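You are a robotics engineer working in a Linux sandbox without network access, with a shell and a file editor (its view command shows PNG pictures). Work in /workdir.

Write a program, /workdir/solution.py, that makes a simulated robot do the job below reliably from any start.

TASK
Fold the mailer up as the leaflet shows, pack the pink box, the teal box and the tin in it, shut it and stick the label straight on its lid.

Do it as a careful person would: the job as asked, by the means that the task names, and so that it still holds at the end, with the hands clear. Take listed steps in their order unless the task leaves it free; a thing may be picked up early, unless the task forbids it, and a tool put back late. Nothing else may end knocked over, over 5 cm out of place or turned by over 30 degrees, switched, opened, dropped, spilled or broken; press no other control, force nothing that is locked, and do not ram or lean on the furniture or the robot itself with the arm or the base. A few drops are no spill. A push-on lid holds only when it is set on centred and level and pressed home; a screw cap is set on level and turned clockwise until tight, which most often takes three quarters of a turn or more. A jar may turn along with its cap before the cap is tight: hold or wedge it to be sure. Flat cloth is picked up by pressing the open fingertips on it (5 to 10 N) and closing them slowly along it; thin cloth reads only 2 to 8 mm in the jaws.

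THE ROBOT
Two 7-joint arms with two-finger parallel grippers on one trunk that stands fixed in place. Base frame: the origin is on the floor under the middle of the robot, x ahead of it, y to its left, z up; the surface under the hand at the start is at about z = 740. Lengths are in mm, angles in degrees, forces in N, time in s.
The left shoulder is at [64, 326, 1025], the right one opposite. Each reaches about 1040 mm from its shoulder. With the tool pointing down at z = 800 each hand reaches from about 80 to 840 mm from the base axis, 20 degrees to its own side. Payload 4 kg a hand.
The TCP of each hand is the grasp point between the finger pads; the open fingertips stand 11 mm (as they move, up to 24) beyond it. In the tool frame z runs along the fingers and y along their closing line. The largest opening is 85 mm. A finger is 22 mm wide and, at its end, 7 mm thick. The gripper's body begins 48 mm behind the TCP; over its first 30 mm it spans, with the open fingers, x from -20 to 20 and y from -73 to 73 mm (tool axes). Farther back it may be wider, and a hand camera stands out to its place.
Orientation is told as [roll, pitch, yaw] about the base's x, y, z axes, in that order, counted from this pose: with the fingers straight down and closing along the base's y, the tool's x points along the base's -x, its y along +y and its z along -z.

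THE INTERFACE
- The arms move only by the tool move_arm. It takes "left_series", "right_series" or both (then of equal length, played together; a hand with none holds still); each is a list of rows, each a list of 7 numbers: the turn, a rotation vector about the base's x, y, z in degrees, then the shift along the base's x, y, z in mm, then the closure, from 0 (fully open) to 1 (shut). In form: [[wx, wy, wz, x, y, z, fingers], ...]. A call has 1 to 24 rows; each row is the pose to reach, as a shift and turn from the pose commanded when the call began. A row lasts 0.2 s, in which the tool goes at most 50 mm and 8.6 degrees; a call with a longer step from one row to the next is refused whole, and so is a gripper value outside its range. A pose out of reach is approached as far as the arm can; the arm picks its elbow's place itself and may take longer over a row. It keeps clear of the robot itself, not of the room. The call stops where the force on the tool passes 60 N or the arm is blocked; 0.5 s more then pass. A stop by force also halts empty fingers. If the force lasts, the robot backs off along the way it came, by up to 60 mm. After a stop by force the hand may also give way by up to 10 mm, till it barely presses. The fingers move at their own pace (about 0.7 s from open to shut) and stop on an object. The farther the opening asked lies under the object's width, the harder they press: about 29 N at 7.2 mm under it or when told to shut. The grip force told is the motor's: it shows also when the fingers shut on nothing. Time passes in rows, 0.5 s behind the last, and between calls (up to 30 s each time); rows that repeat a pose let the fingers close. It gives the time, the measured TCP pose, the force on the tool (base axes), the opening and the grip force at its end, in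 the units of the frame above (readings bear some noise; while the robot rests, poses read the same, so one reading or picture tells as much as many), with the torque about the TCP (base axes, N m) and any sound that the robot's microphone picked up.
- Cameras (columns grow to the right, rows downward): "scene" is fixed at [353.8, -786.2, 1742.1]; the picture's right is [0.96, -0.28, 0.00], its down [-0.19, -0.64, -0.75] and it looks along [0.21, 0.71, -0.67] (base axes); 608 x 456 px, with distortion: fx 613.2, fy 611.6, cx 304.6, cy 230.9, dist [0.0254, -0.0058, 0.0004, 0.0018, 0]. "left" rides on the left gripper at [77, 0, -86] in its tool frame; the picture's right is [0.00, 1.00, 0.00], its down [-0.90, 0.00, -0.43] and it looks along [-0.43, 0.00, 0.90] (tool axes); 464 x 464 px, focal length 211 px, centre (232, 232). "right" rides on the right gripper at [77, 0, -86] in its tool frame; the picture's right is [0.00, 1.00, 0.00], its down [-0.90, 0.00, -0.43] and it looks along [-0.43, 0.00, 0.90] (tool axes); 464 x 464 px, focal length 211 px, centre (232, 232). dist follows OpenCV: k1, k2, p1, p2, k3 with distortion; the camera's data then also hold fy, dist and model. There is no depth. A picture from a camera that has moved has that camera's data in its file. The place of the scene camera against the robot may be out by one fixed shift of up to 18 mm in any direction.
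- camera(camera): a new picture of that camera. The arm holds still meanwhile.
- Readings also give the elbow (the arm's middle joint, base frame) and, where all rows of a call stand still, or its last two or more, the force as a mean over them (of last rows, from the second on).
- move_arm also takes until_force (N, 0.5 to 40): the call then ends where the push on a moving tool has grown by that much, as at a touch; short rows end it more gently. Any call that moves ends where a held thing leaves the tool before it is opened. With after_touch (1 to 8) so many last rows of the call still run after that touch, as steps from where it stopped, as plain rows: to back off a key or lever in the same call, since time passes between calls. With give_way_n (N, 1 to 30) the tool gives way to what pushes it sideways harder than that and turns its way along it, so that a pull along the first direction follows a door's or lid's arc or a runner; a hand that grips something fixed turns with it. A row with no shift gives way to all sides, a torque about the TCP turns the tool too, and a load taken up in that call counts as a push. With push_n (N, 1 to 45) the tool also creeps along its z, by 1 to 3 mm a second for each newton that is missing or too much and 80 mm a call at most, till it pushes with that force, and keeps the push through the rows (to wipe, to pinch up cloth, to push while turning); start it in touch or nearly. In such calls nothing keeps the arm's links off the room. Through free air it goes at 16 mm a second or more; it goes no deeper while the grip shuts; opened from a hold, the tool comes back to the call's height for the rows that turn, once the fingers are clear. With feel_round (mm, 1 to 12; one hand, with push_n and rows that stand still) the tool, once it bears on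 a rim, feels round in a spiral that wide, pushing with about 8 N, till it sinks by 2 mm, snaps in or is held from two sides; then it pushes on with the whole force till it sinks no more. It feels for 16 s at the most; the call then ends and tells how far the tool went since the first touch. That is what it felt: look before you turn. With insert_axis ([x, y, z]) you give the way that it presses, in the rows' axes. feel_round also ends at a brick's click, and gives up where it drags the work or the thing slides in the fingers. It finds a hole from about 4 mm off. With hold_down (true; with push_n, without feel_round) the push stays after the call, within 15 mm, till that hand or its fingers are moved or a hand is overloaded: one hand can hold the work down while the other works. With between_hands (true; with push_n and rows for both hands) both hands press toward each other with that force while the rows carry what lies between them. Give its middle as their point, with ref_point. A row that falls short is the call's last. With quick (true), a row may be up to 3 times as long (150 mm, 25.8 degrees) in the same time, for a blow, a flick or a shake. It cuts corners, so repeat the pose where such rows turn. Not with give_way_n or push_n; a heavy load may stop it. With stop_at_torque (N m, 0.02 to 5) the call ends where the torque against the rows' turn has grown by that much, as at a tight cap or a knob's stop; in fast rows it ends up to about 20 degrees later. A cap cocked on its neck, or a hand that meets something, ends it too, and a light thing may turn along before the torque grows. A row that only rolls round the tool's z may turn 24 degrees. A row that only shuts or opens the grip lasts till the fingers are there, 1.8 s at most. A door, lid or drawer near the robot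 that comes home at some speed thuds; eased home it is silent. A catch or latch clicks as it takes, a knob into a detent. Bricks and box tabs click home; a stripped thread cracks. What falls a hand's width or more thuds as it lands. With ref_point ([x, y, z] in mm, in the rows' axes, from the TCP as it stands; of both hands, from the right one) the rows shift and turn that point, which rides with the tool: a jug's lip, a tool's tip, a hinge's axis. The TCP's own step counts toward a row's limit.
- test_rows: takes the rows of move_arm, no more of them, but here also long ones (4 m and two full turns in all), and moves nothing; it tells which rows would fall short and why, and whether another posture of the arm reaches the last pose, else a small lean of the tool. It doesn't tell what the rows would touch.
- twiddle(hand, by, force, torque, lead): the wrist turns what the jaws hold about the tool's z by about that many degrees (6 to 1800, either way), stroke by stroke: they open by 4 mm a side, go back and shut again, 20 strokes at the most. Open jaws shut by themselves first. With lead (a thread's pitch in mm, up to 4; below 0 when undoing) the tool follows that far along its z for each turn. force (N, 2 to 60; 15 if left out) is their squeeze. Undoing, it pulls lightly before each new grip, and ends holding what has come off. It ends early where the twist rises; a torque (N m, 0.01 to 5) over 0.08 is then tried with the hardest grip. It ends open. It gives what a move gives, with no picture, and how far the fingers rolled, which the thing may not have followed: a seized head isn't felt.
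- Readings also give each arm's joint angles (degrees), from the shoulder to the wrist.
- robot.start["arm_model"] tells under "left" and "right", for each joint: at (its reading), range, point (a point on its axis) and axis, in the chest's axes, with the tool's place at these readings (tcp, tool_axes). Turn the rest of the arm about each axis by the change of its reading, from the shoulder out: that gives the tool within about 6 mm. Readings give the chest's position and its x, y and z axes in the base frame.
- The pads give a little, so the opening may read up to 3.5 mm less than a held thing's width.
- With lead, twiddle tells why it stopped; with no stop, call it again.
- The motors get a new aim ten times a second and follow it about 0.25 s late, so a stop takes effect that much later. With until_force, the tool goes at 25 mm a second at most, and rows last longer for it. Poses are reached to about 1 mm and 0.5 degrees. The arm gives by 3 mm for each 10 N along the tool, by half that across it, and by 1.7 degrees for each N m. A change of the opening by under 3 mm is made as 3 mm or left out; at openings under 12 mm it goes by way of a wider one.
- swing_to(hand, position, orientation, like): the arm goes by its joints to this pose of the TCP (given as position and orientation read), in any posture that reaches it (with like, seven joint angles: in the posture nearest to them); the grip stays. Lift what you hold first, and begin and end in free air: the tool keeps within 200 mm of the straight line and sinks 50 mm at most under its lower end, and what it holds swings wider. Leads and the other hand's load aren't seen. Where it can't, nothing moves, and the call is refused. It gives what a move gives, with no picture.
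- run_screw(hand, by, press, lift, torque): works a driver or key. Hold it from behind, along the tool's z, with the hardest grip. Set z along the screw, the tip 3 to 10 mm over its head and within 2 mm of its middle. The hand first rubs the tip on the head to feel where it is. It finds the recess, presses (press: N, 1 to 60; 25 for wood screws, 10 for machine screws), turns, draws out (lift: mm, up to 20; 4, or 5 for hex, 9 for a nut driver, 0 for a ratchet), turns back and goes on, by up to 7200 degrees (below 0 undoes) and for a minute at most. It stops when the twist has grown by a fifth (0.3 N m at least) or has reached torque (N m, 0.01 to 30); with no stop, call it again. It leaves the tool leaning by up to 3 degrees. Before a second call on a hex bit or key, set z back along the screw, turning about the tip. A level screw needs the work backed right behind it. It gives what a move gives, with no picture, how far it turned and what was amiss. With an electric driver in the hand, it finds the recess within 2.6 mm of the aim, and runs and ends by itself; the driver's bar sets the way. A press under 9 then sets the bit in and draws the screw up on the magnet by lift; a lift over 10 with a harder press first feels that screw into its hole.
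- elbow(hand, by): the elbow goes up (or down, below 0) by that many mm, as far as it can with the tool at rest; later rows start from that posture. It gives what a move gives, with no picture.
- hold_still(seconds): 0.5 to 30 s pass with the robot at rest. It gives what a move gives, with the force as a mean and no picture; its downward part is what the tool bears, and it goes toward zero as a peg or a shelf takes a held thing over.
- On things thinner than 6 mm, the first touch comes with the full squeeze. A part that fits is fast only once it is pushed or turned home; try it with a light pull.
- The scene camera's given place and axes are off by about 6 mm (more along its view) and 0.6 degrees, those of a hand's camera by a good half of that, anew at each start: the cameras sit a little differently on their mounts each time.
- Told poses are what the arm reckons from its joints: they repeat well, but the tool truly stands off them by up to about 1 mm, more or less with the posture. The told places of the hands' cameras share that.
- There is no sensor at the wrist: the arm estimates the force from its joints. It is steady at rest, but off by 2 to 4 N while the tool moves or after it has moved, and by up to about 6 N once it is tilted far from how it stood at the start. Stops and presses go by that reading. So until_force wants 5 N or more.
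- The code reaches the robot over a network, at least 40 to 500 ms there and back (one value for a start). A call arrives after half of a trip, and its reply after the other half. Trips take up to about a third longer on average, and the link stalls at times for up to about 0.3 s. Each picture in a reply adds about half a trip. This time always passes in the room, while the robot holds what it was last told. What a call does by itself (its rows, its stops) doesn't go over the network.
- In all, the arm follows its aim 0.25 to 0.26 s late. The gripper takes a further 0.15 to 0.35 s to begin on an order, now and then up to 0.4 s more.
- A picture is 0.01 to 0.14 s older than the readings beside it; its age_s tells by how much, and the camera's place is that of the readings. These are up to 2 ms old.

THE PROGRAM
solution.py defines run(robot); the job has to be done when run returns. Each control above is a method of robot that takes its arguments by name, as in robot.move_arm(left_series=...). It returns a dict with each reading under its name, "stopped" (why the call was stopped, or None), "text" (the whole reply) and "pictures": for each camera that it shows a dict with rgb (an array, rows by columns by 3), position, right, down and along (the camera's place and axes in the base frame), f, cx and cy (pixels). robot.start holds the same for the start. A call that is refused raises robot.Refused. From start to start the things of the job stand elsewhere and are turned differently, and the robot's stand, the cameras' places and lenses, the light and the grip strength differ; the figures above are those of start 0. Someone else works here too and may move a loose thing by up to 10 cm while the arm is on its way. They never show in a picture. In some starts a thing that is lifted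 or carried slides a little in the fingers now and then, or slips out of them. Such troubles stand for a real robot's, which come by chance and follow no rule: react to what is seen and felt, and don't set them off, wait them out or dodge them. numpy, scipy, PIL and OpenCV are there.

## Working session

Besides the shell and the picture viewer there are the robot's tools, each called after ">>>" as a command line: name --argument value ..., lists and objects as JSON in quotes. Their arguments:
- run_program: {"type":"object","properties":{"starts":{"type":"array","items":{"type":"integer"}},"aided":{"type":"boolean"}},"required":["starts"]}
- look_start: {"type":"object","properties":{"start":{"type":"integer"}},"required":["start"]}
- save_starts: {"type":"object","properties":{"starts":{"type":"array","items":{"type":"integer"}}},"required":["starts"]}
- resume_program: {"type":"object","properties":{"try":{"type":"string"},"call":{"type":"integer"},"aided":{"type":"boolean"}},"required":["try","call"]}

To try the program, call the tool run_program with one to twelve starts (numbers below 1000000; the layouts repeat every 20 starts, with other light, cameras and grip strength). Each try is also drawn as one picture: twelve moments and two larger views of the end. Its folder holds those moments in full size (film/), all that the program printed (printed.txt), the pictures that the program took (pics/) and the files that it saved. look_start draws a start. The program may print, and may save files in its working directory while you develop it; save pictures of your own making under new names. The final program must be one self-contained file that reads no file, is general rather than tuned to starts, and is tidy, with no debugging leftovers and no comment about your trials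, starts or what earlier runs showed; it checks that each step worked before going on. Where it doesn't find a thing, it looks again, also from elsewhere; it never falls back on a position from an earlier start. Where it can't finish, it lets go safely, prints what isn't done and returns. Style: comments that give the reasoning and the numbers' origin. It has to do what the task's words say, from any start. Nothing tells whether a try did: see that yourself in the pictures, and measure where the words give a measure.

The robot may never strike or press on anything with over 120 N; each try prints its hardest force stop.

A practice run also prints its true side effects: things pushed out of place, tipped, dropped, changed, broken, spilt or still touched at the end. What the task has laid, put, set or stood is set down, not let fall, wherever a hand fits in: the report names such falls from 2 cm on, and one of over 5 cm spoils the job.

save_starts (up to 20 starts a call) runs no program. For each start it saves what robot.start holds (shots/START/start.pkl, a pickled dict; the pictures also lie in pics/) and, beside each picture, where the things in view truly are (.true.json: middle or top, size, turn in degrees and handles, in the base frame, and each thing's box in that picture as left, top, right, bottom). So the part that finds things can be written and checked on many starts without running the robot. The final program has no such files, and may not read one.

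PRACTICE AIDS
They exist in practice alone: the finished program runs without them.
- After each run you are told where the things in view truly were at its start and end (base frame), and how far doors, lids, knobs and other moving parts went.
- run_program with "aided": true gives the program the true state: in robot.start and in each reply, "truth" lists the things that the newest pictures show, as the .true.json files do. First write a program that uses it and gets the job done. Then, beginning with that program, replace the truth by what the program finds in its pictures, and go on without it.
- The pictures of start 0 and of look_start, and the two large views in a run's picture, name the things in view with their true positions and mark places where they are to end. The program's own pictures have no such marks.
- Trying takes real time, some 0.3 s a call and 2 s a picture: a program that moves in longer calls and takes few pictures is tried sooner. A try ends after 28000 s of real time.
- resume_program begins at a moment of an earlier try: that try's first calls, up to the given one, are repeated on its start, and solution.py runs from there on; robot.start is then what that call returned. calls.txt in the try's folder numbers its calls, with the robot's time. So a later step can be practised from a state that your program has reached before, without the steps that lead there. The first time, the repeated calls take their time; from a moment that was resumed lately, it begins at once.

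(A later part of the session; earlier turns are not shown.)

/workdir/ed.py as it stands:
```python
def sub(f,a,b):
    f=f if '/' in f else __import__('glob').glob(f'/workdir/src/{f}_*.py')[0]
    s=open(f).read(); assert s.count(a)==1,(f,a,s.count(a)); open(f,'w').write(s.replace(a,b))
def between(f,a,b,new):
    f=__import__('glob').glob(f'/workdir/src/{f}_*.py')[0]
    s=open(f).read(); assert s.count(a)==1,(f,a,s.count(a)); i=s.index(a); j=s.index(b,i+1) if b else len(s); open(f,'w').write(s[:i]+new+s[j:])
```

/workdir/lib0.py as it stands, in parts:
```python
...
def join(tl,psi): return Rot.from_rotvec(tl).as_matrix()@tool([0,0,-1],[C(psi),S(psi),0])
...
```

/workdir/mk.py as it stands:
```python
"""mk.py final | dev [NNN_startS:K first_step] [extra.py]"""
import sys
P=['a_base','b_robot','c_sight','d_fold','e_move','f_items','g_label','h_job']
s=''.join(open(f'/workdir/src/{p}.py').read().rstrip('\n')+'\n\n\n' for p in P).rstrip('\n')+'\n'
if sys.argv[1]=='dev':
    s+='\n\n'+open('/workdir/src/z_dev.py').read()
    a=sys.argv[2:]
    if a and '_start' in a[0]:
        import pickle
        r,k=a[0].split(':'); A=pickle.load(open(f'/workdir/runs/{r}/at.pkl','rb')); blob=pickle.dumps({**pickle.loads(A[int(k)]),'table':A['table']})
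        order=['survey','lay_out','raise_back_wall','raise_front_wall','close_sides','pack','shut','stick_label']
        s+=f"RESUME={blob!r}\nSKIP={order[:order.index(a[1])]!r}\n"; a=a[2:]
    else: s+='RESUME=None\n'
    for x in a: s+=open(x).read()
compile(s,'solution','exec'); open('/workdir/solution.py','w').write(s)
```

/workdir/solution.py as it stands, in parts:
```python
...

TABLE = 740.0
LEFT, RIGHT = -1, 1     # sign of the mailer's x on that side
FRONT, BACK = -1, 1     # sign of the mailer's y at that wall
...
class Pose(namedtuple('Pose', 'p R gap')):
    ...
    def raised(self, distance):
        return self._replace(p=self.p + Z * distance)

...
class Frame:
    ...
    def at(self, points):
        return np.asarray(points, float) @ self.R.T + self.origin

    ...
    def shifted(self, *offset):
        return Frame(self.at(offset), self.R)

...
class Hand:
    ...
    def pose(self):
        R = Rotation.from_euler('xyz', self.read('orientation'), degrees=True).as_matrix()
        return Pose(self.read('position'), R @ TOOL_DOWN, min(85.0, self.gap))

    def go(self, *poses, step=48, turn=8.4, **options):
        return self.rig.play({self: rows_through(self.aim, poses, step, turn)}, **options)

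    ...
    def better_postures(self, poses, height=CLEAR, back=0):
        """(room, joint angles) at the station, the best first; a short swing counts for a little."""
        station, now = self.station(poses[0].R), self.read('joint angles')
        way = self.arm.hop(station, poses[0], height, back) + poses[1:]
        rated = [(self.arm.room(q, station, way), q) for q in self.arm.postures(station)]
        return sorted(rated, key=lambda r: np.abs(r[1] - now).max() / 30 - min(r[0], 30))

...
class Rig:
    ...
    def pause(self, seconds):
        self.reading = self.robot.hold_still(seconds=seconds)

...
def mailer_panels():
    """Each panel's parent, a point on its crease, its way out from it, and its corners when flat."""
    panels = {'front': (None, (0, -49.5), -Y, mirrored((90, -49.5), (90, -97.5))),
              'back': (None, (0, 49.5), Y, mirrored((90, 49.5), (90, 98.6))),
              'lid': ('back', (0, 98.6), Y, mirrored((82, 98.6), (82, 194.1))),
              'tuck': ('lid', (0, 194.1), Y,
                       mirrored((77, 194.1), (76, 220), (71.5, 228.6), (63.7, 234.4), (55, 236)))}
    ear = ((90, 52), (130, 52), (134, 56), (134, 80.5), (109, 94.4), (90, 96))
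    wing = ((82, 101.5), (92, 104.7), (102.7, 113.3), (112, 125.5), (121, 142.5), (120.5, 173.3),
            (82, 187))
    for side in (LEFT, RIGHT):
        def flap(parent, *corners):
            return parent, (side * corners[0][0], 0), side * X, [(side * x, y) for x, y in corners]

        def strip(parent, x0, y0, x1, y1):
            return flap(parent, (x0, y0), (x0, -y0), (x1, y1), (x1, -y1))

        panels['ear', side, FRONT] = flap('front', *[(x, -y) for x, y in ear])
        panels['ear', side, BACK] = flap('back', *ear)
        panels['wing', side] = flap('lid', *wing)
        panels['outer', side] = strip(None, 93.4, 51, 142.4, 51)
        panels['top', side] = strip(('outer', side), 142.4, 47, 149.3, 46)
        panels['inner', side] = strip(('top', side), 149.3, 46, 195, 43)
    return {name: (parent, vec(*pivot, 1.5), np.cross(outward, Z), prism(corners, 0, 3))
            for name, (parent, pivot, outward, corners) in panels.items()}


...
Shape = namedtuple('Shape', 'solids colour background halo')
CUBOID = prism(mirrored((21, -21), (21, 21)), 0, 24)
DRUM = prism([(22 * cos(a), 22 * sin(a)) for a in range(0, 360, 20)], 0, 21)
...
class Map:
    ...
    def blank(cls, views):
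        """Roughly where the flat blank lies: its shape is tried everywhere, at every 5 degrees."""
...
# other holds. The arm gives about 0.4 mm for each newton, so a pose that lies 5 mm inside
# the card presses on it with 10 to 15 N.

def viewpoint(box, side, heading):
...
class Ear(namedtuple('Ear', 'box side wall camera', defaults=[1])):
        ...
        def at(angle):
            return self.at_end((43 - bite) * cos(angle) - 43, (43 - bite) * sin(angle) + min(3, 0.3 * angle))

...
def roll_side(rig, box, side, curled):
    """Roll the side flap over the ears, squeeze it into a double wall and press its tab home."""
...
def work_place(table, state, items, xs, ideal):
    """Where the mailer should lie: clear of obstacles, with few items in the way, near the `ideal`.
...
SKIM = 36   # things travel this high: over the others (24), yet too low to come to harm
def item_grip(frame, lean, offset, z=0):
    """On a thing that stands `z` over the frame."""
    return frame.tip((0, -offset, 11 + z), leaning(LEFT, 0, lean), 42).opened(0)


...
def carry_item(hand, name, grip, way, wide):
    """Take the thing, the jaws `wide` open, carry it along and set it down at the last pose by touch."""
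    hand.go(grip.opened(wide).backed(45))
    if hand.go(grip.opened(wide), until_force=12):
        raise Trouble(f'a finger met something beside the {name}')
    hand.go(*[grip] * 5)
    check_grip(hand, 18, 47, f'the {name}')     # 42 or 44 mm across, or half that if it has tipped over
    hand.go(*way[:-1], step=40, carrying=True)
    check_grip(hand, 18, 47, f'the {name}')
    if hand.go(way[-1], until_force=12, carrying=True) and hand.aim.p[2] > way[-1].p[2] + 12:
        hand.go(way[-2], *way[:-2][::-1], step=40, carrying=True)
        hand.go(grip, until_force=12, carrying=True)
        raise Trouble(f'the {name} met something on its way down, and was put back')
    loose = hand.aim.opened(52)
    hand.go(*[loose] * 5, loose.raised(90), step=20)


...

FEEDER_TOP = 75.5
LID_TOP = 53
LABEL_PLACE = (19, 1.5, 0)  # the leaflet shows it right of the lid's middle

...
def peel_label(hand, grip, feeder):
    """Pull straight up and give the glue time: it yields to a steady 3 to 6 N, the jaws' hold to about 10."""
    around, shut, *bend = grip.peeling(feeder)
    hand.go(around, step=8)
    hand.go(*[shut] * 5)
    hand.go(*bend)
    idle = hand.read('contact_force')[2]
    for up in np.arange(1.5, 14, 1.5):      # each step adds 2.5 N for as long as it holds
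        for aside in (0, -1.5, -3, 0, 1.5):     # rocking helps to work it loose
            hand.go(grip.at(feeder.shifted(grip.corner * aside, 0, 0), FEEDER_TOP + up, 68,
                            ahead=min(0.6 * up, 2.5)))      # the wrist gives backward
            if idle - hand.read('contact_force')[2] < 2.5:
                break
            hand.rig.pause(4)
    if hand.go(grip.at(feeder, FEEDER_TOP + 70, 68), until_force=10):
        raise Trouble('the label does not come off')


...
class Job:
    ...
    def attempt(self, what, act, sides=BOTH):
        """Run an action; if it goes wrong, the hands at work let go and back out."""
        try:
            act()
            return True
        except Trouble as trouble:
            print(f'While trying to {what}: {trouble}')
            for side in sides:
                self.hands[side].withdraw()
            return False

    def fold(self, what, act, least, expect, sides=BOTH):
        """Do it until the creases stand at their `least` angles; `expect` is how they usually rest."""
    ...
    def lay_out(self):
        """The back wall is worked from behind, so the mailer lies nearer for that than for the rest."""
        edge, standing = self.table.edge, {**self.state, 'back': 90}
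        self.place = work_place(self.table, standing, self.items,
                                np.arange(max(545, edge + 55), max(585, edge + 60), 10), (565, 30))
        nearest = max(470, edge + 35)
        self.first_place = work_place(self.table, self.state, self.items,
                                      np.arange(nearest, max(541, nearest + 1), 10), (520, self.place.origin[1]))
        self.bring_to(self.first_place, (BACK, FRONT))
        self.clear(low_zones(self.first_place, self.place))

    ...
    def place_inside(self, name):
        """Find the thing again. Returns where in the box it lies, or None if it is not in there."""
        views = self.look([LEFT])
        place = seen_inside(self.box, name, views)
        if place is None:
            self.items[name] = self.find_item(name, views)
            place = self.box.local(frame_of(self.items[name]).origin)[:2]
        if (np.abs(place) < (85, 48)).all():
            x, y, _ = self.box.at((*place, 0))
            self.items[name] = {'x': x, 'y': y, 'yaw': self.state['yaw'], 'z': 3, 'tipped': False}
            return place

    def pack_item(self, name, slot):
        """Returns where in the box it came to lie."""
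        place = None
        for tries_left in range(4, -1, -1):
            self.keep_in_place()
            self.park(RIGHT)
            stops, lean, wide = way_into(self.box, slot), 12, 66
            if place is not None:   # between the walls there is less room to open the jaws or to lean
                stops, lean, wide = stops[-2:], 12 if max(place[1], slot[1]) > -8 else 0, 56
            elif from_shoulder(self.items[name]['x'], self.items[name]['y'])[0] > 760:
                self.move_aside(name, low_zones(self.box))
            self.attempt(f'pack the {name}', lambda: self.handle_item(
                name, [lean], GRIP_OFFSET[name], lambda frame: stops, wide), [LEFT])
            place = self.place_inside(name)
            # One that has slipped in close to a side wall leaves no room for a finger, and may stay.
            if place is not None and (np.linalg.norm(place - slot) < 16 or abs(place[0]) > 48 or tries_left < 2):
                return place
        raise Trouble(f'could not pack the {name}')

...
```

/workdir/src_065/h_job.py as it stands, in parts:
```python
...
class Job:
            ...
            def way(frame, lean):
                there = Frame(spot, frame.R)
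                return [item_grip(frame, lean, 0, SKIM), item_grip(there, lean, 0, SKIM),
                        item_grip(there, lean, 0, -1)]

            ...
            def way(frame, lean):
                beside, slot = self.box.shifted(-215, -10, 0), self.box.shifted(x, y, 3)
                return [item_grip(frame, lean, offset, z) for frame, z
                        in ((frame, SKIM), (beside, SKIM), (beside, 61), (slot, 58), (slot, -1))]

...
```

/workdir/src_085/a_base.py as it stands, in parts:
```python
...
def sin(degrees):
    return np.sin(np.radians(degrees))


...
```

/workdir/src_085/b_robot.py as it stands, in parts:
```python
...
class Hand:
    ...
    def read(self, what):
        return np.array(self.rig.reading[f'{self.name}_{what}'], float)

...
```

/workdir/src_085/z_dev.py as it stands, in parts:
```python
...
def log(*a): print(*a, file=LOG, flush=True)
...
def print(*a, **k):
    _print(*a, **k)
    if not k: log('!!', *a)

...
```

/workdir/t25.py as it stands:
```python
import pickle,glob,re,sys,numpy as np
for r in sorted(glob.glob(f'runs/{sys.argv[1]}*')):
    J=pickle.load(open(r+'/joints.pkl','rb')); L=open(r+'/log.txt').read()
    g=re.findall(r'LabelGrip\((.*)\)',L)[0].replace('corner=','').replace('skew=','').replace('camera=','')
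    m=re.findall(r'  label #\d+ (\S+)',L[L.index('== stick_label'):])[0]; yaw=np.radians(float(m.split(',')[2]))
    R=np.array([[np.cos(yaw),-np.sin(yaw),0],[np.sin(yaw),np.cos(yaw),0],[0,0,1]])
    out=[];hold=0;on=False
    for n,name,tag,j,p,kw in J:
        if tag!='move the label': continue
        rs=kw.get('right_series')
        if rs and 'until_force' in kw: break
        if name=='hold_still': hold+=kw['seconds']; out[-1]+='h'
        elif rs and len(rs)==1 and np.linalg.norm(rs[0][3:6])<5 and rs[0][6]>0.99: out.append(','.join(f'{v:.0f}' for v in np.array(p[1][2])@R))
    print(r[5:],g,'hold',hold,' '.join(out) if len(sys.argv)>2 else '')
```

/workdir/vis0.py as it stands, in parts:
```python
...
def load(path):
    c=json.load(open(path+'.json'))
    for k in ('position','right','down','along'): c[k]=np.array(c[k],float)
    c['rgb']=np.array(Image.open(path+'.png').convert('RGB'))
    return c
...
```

```bash
cd /workdir; python3 t25.py 085 v
```

```text
085_start200 1, 15, 1 hold 52 1,-5,-1h 2,-6,-0h 4,-5,0 2,-7,-3h 3,-6,-3h 1,-1,1 2,-1,-0h 2,-0,0h 1,1,-1h 1,-2,-0h 1,-2,-0h 1,-1,-0h 1,0,2 2,-1,1 0,-1,0h 3,-2,-1h 2,-3,0 3,-2,0 2,-2,1 1,-3,-0h 2,-2,1
085_start201 -1, 30, -1 hold 0 -4,0,-2 -4,0,-2 -4,1,-2 -4,1,-3 -4,1,-3 -4,1,-3 -3,1,-3 -4,2,-4 -4,1,-3
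085_start202 1, 0, 1 hold 24 -2,2,-2 -2,1,-4h -0,-1,-6h 1,-3,-6h -2,-5,-2 -1,-4,-6h -0,-4,-5h 3,-3,-7h -1,0,1 -1,-0,1 -1,0,0 -0,0,1 -0,0,1 -0,0,1 -0,0,0
085_start203 -1, 30, 1 hold 8 -4,-1,-1h -6,-2,-1h -1,2,0 -2,2,0 -2,2,0 -2,2,0 -1,1,2 -1,1,2 -0,1,2 -0,1,2 -1,1,2
085_start204 -1, 15, 1 hold 64 -0,-2,-2h -3,-3,-3h -4,-2,-3h 0,-2,-2h 3,-3,-2h 2,-4,-5h 0,-4,-5h -1,-4,-4h 2,-4,-4h 3,-4,-3h 0,-4,-6h -1,1,-0 1,0,-1 0,0,-2h 0,1,-2h -1,0,-2h 0,-1,-1 1,-1,-2h -0,-2,-1h -1,-1,0 1,0,0 1,0,-0 1,-0,0
085_start205 -1, 15, -1 hold 164 -3,-0,-2h -5,-1,1h -7,-2,2h -2,-4,6 -1,-3,-0h -3,-3,-1h -6,-3,-2h 1,0,3 1,-1,-3h -3,-1,-4h -1,-1,2h 0,-2,2h 0,-1,2h -0,-0,2h -1,-1,2h -2,-1,2h -0,-1,2h -0,-1,2h -1,-1,2h -1,-0,2h -1,-1,2h -0,-1,2h -0,-1,2h -0,-1,2h -1,-1,2h -1,-1,2h 0,-1,1h 0,-1,1h -0,-1,1h -1,-1,0h -1,-1,1h 0,-0,2h 0,-1,2h -0,-0,2h -1,0,2h -2,0,2h -0,0,2h -0,-0,3h -1,-0,2h -2,0,2h -2,0,2h 0,0,3h 1,0,2h
085_start206 -1, 15, 1 hold 72 1,-4,4 0,-4,-1h 0,0,2 0,-1,2h 0,-1,3 1,-1,2h -0,-0,2h -1,0,2h -0,0,2h 0,0,2h -0,0,2h -2,-0,1h -2,0,0h -1,1,1h -1,1,0h -2,0,0h -2,1,0h -3,-1,1h -2,-0,1h -2,-1,1h -2,-0,2h -3,0,3 -1,1,2 -1,1,2
085_start207 -1, 15, 1 hold 180 0,-3,0h -2,-3,1h -3,-2,0h 1,-4,1h 2,-4,1h 0,-3,-3h -2,-4,-3h -3,-4,-3h 0,-1,-0h 1,-0,-1h 1,-1,0h 2,-1,-1h -0,0,-0h 2,-2,-1h 2,-2,0h 0,-1,-1h -0,1,-1h -1,0,0h 0,0,-1h 1,0,-0h 0,-1,-1h -1,-0,-2h -1,-1,-0h 1,-1,0h 0,-1,-1h -0,-1,-2h -1,-1,-2h -0,-2,-0h 2,-1,1h 2,0,0h 2,-1,0h 2,-0,-0h -0,-1,1h 1,-1,0h 1,-2,1h -0,-2,0h -1,0,-0h -0,-0,-1h 0,-1,-0h 1,-2,1h 0,-1,-1h 0,-1,-1h -0,-1,-0h 0,-2,0h 1,-2,-2h
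085_start208 1, 0, 1 hold 44 -0,-2,1 1,-3,-2h 3,-2,-4h 4,-1,-4h 2,-0,0 1,-0,-0h 1,0,-1h 1,-0,-0h 1,0,0h 2,-0,0 2,-0,-0h 2,1,-0h 1,2,0h 1,1,1 1,1,0 2,1,1 1,1,0h 2,1,0 1,1,1 1,2,0
085_start209 -1, 15, 1 hold 12 -0,-3,0 -1,-4,-0 2,-1,1 2,-0,0 2,-0,-0 2,-0,-2h 2,0,-1h 3,-0,-1h 3,-1,-0 2,-1,-1 3,-1,-1 3,-2,-1
```

View /workdir/runs/085_start207/film.png

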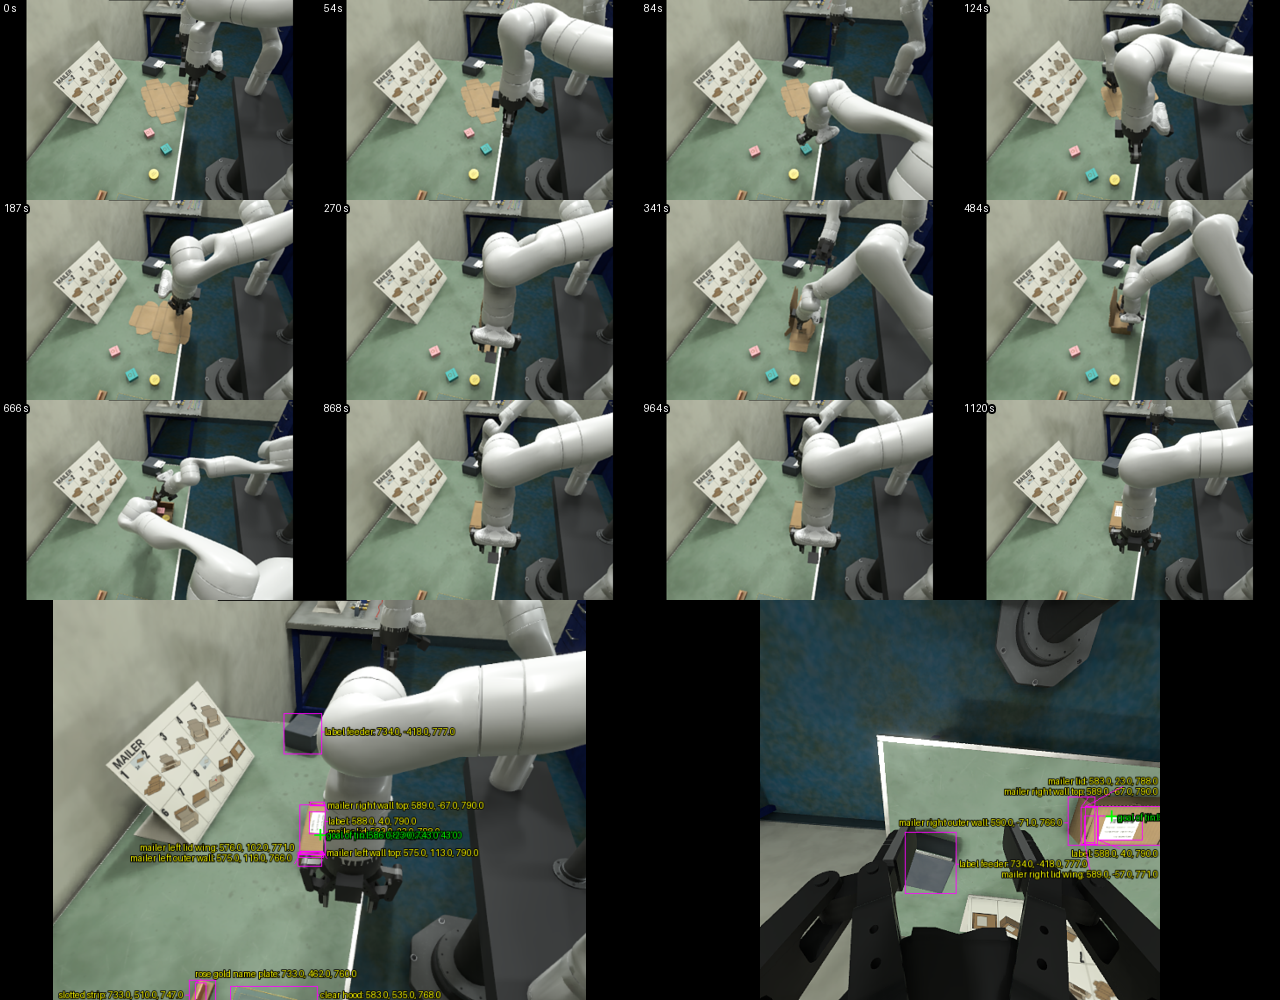

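```bash
cd /workdir; cat > t26.py <<'E'
import pickle,glob,re,sys,numpy as np
for pat in sys.argv[1:]:
  for r in sorted(glob.glob(f'runs/{pat}*')):
    J=pickle.load(open(r+'/joints.pkl','rb'))
    out=[];prev=None;base=None;cum=np.zeros(3)
    for n,name,tag,j,p,kw in J:
        if tag!='move the label': continue
        rs=kw.get('right_series')
        if rs and 'until_force' in kw: break
        if name=='hold_still': out[-1]+='h'
        elif rs and len(rs)==1 and np.linalg.norm(rs[0][3:6])<5 and rs[0][6]>0.99:
            if base is None: base=np.array(prev[1][0])
            cum+=rs[0][3:6]; lag=base+cum-np.array(p[1][0]); out.append(f'{lag[2]:.1f}')
        prev=p
    print(r[5:],' '.join(out[:26]))
E
python3 t26.py 082 083 084 085
```

```text
082_start114 1.4 2.7h 2.7h 0.9 0.7 1.0 0.6 1.0 0.2 0.8h 0.6 0.9
083_start103 1.4 2.7h 2.6h 2.5h 2.6h 2.8h 0.1 0.5 0.8 0.3 0.8 1.0 0.2
084_start111 1.4 2.8h 2.7h 2.7h 2.8h 2.8h 4.2h 0.4 0.8 1.1 0.3 0.8 1.3 0.6
085_start200 1.2h 0.6h 0.5 1.9h 1.8h 0.3 0.2h 0.1h -0.1h 0.0h 0.2h 0.3h 0.5 0.5 -0.3h -0.3h -0.2 0.0 0.0 0.3h 0.2
085_start201 0.1 -0.9 -0.2 -1.0 -0.1 0.3 -0.6 0.0 -0.7
085_start202 1.4 2.8h 2.5h 1.7h 1.2 2.7h 2.6h 2.3h -0.1 0.1 0.6 -0.2 0.4 -0.2 0.0
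085_start203 1.4h 1.2h 0.2 -0.2 0.7 0.7 0.1 0.7 -0.2 0.4 0.5
085_start204 1.2h 1.0h 0.9h 1.1h 1.0h 2.3h 2.1h 1.9h 2.1h 2.2h 3.5h 0.6 0.7 0.3h 0.3h 0.9h 0.8 1.1h 0.9h 1.0 0.8 1.0 1.0
085_start205 1.4h 1.4h 1.4h 1.7 3.1h 2.9h 2.4h 2.1 4.2h 4.0h 2.0h 1.9h 1.6h 2.3h 2.2h 2.2h 2.4h 2.1h 1.7h 1.5h 1.6h 1.7h 1.7h 1.8h 1.9h 1.8h
085_start206 1.5 2.9h 0.8 1.3h 1.3 0.7h 0.9h 0.8h 0.8h 1.7h 0.3h 1.1h 1.0h 1.0h 0.6h 1.0h 1.1h 1.2h 1.0h 0.8h 1.0h 1.2 0.9 0.5
085_start207 1.4h 1.4h 1.3h 1.4h 1.5h 2.8h 2.8h 2.7h 0.8h 0.7h 1.2h 1.3h 1.2h 1.1h 1.2h 1.0h 0.7h 0.6h 0.7h 0.8h 1.2h 1.2h 1.1h 1.4h 1.2h 1.4h
085_start208 1.5 2.8h 2.8h 2.8h 1.2 1.6h 0.5h 0.6h 1.3h 1.0 1.6h 1.6h 1.6h 1.6 1.3 1.5 1.6h 1.6 0.7 1.3
085_start209 1.4 1.9 0.4 -0.1 0.2 0.5h 0.6h -0.5h -0.4 0.2 0.1 0.2
```

```bash
cd /workdir; cat > t26.py <<'E'
import pickle,glob,re,sys,numpy as np
S=lambda d:np.sin(np.radians(d))
for pat in sys.argv[1:]:
  for r in sorted(glob.glob(f'runs/{pat}*')):
    J=pickle.load(open(r+'/joints.pkl','rb')); L=open(r+'/log.txt').read()
    s=float(re.findall(r'skew=(\d+)',L)[0]); z=815.5+(8+6*S(s))*S(68)+(np.sqrt(57.15**2-5.5**2)-32.7)*S(68)*S(90-s)
    out=[];prev=None
    for n,name,tag,j,p,kw in J:
        if tag!='move the label': continue
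        rs=kw.get('right_series')
        if rs and 'until_force' in kw: break
        if name=='hold_still': out[-1]+='h'
        elif rs and len(rs)==1 and np.linalg.norm(rs[0][3:6])<5 and rs[0][6]>0.99:
            if not out: out.append(f'[{z-prev[1][0][2]:.1f}]')
            z+=rs[0][5]; out.append(f'{z-p[1][0][2]:.1f}')
        prev=p
    print(r[5:],' '.join(out[:26]))
E
python3 t26.py 082 083 084 085
```

```text
082_start114 [-1.8] -0.4 0.9h 0.9h -0.9 -1.1 -0.8 -1.2 -0.8 -1.6 -1.0h -1.2 -0.9
083_start103 [-0.5] 0.9 2.2h 2.1h 2.0h 2.1h 2.3h -0.4 0.0 0.3 -0.2 0.3 0.5 -0.3
084_start111 [-1.7] -0.3 1.1h 1.0h 1.0h 1.1h 1.1h 2.5h -1.3 -0.9 -0.6 -1.4 -0.9 -0.4 -1.1
085_start200 [-0.2] 1.0h 0.4h 0.3 1.7h 1.6h 0.1 0.0h -0.1h -0.3h -0.2h 0.0h 0.1h 0.3 0.3 -0.5h -0.5h -0.4 -0.2 -0.2 0.1h 0.0
085_start201 [-0.4] -0.3 -1.3 -0.6 -1.4 -0.5 -0.1 -1.0 -0.4 -1.1
085_start202 [-0.8] 0.6 2.0h 1.7h 0.9h 0.4 1.9h 1.8h 1.5h -0.9 -0.7 -0.2 -1.0 -0.4 -1.0 -0.8
085_start203 [0.0] 1.4h 1.2h 0.2 -0.2 0.7 0.7 0.1 0.7 -0.2 0.4 0.5
085_start204 [-1.3] -0.1h -0.3h -0.4h -0.2h -0.3h 1.0h 0.8h 0.6h 0.8h 0.9h 2.2h -0.7 -0.6 -1.0h -1.0h -0.4h -0.5 -0.2h -0.4h -0.3 -0.5 -0.3 -0.3
085_start205 [-3.1] -1.7h -1.7h -1.7h -1.4 0.0h -0.2h -0.7h -1.0 1.1h 0.9h -1.1h -1.2h -1.5h -0.8h -0.9h -0.9h -0.7h -1.0h -1.4h -1.6h -1.5h -1.4h -1.4h -1.3h -1.2h
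085_start206 [-0.9] 0.6 2.0h -0.1 0.4h 0.4 -0.2h 0.0h -0.1h -0.1h 0.8h -0.6h 0.2h 0.1h 0.1h -0.3h 0.1h 0.2h 0.3h 0.1h -0.1h 0.1h 0.3 0.0 -0.4
085_start207 [-0.8] 0.6h 0.6h 0.5h 0.6h 0.7h 2.0h 2.0h 1.9h 0.0h -0.1h 0.4h 0.5h 0.4h 0.3h 0.4h 0.2h -0.1h -0.2h -0.1h 0.0h 0.4h 0.4h 0.3h 0.6h 0.4h
085_start208 [-1.3] 0.2 1.5h 1.5h 1.5h -0.1 0.3h -0.8h -0.7h 0.0h -0.3 0.3h 0.3h 0.3h 0.3 0.0 0.2 0.3h 0.3 -0.6 0.0
085_start209 [-0.5] 0.9 1.4 -0.1 -0.6 -0.3 0.0h 0.1h -1.0h -0.9 -0.3 -0.4 -0.3
```

```bash
cd /workdir; python3 - <<'E'
from ed import *
between('g','    idle = hand.read','    if hand.go(grip.at(feeder, FEEDER_TOP + 70','''    for up in np.arange(1.5, 14, 1.5):      # each step adds about 3 N for as long as it holds
        for aside in (0, -1.5, -3, 0, 1.5):     # rocking helps to work it loose
            hand.go(grip.at(feeder.shifted(grip.corner * aside, 0, 0), FEEDER_TOP + up, 68,
                            ahead=min(0.6 * up, 2.5)))      # the wrist gives backward
            if hand.aim.p[2] - hand.pose.p[2] < 0.8:    # the arm's give tells a pull better than its force
                break
            hand.rig.pause(4)
''')
sub('g','''FEEDER_TOP = 75.5
LID_TOP = 53
''','''FEEDER_TOP = 75.5           # the label's height over the table while it is on the feeder
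LID_TOP = 53                # the back wall's 49 mm and the card of the floor and the lid
''')
sub('f','''    hand.go(*way[:-1], step=40, carrying=True)
    check_grip''','''    try:
        hand.go(*way[:-1], step=40, carrying=True)
    except Trouble:
        if hand.gap > 18:   # it is still held, and has to stand on something before the jaws let go
            hand.go(hand.aim.raised(grip.p[2] - hand.aim.p[2]), until_force=12, carrying=True)
        raise
    check_grip''')
sub('h','''    except Trouble as trouble:
        print(f'Stopped''','''    except Exception as trouble:    # whatever it was, the hands have to let go and get clear
        print(f'Stopped''')
sub('a','TABLE = 740.0\n','TABLE = 740.0           # height of the work surface in the base frame\n')
sub('c','''    """Each panel's parent, a point on its crease, its way out from it, and its corners when flat."""
''','''    """Each panel's parent, a point on its crease, that crease's axis, and its corners when flat.

    The sizes are measured in pictures of the flat blank. The card is 3 mm thick and bends about its middle.
    """
''')
sub('c','''CUBOID = prism''','''# Measured in pictures: the boxes are 42 x 42 x 24, the tin 44 across and 21 high, the label 76 x 60.
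CUBOID = prism''')
sub('d','''# the card presses on it with 10 to 15 N.
''','''# the card presses on it with 10 to 15 N. The places in the poses come from the panels'
# sizes above, half the card's thickness (1.5) and the finger's (22 wide, 7 thick); the
# leans keep the gripper's body and camera off the table, the lid and the other hand.
''')
E
python3 mk.py final; awk 'length>110 {print FILENAME": "FNR": "$0}' src/[a-h]_*.py
python3 - <<'E'
import ast,collections
s=open('/workdir/solution.py').read(); t=ast.parse(s)
used=collections.Counter()
for n in ast.walk(t):
    if isinstance(n,ast.Name) and isinstance(n.ctx,ast.Load): used[n.id]+=1
    if isinstance(n,ast.Attribute) and isinstance(n.ctx,ast.Load): used[n.attr]+=1
for n in ast.walk(t):
    if isinstance(n,(ast.FunctionDef,ast.ClassDef)) and not used[n.name] and not n.name.startswith('__'): print('unused def',n.name)
    if isinstance(n,(ast.Import,ast.ImportFrom)):
        for a in n.names:
            if not used[a.asname or a.name]: print('unused import',a.name)
    if isinstance(n,ast.Attribute) and isinstance(n.ctx,ast.Store) and not used[n.attr]: print('unused attr',n.attr)
for n in t.body:
    if isinstance(n,ast.Assign):
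        for x in ast.walk(n.targets[0]):
            if isinstance(x,ast.Name) and not used[x.id]: print('unused const',x.id)
for f in ast.walk(t):
    if isinstance(f,ast.FunctionDef):
        loads={n.id for n in ast.walk(f) if isinstance(n,ast.Name) and isinstance(n.ctx,ast.Load)}
        st={n.id for n in ast.walk(f) if isinstance(n,ast.Name) and isinstance(n.ctx,ast.Store)}|{a.arg for a in f.args.args}
        for x in st-loads-{'_','self','cls'}: print('unused local',f.name,x)
E
```

```text
src/b_robot.py: 132:             choices = [q for rated, q in self.better_postures(poses, height, back) if rated > max(room + 4, 1)]
src/c_sight.py: 334:         fronts = self.XS[(top & bare).argmax(axis=0)[((top & bare).sum(axis=0) > 20) & (np.abs(self.YS) < 400)]]
src/h_job.py: 130:             return [item_grip(at, lean, offset, z) for at, z in [(frame, 0), (frame, SKIM), *stops_from(frame)]]
src/h_job.py: 196:                                       np.arange(nearest, max(541, nearest + 1), 10), (520, self.place.origin[1]))
src/h_job.py: 241:         self.fold('roll the side wall', lambda: roll_side(rig, self.box, side, self.state[top] + self.state[inner] > 40),
src/h_job.py: 278:             if place is not None and (np.linalg.norm(place - slot) < 16 or abs(place[0]) > 48 or tries_left < 2):
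unused def run
```

```bash
cd /workdir; python3 - <<'E'
from ed import *
sub('b','''            choices = [q for rated, q in self.better_postures(poses, height, back) if rated > max(room + 4, 1)]
''','''            choices = [q for rated, q in self.better_postures(poses, height, back)
                       if rated > max(room + 4, 1)]
''')
sub('c','''        fronts = self.XS[(top & bare).argmax(axis=0)[((top & bare).sum(axis=0) > 20) & (np.abs(self.YS) < 400)]]
''','''        columns = ((top & bare).sum(axis=0) > 20) & (np.abs(self.YS) < 400)
        fronts = self.XS[(top & bare).argmax(axis=0)[columns]]
''')
sub('h','''            return [item_grip(at, lean, offset, z) for at, z in [(frame, 0), (frame, SKIM), *stops_from(frame)]]
''','''            stops = [(frame, 0), (frame, SKIM), *stops_from(frame)]
            return [item_grip(at, lean, offset, z) for at, z in stops]
''')
sub('h','''        nearest = max(470, edge + 35)
        self.first_place = work_place(self.table, self.state, self.items,
                                      np.arange(nearest, max(541, nearest + 1), 10), (520, self.place.origin[1]))
''','''        nearest, ideal = max(470, edge + 35), (520, self.place.origin[1])
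        self.first_place = work_place(self.table, self.state, self.items,
                                      np.arange(nearest, max(541, nearest + 1), 10), ideal)
''')
sub('h','''        self.fold('roll the side wall', lambda: roll_side(rig, self.box, side, self.state[top] + self.state[inner] > 40),
''','''        self.fold('roll the side wall',
                  lambda: roll_side(rig, self.box, side, self.state[top] + self.state[inner] > 40),
''')
sub('h','''            # One that has slipped in close to a side wall leaves no room for a finger, and may stay.
            if place is not None and (np.linalg.norm(place - slot) < 16 or abs(place[0]) > 48 or tries_left < 2):
                return place
''','''            if place is None:
                continue
            # One that has slipped in close to a side wall leaves no room for a finger, and may stay.
            if np.linalg.norm(place - slot) < 16 or abs(place[0]) > 48 or tries_left < 2:
                return place
''')
E
python3 mk.py final; awk 'length>110' solution.py | wc -l; wc -l solution.py; grep -n -i -E "trial|start [0-9]|earlier|debug|truth|open\(" solution.py; cp -r src src_086; cp solution.py final_086.py; md5sum solution.py
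```

```text
0
1838 solution.py
1003:    if curled:  # from an earlier roll: the outer finger has to stand it up before the inner one bears
0c605778ada527d2e633c6599d9a52ac  solution.py
```

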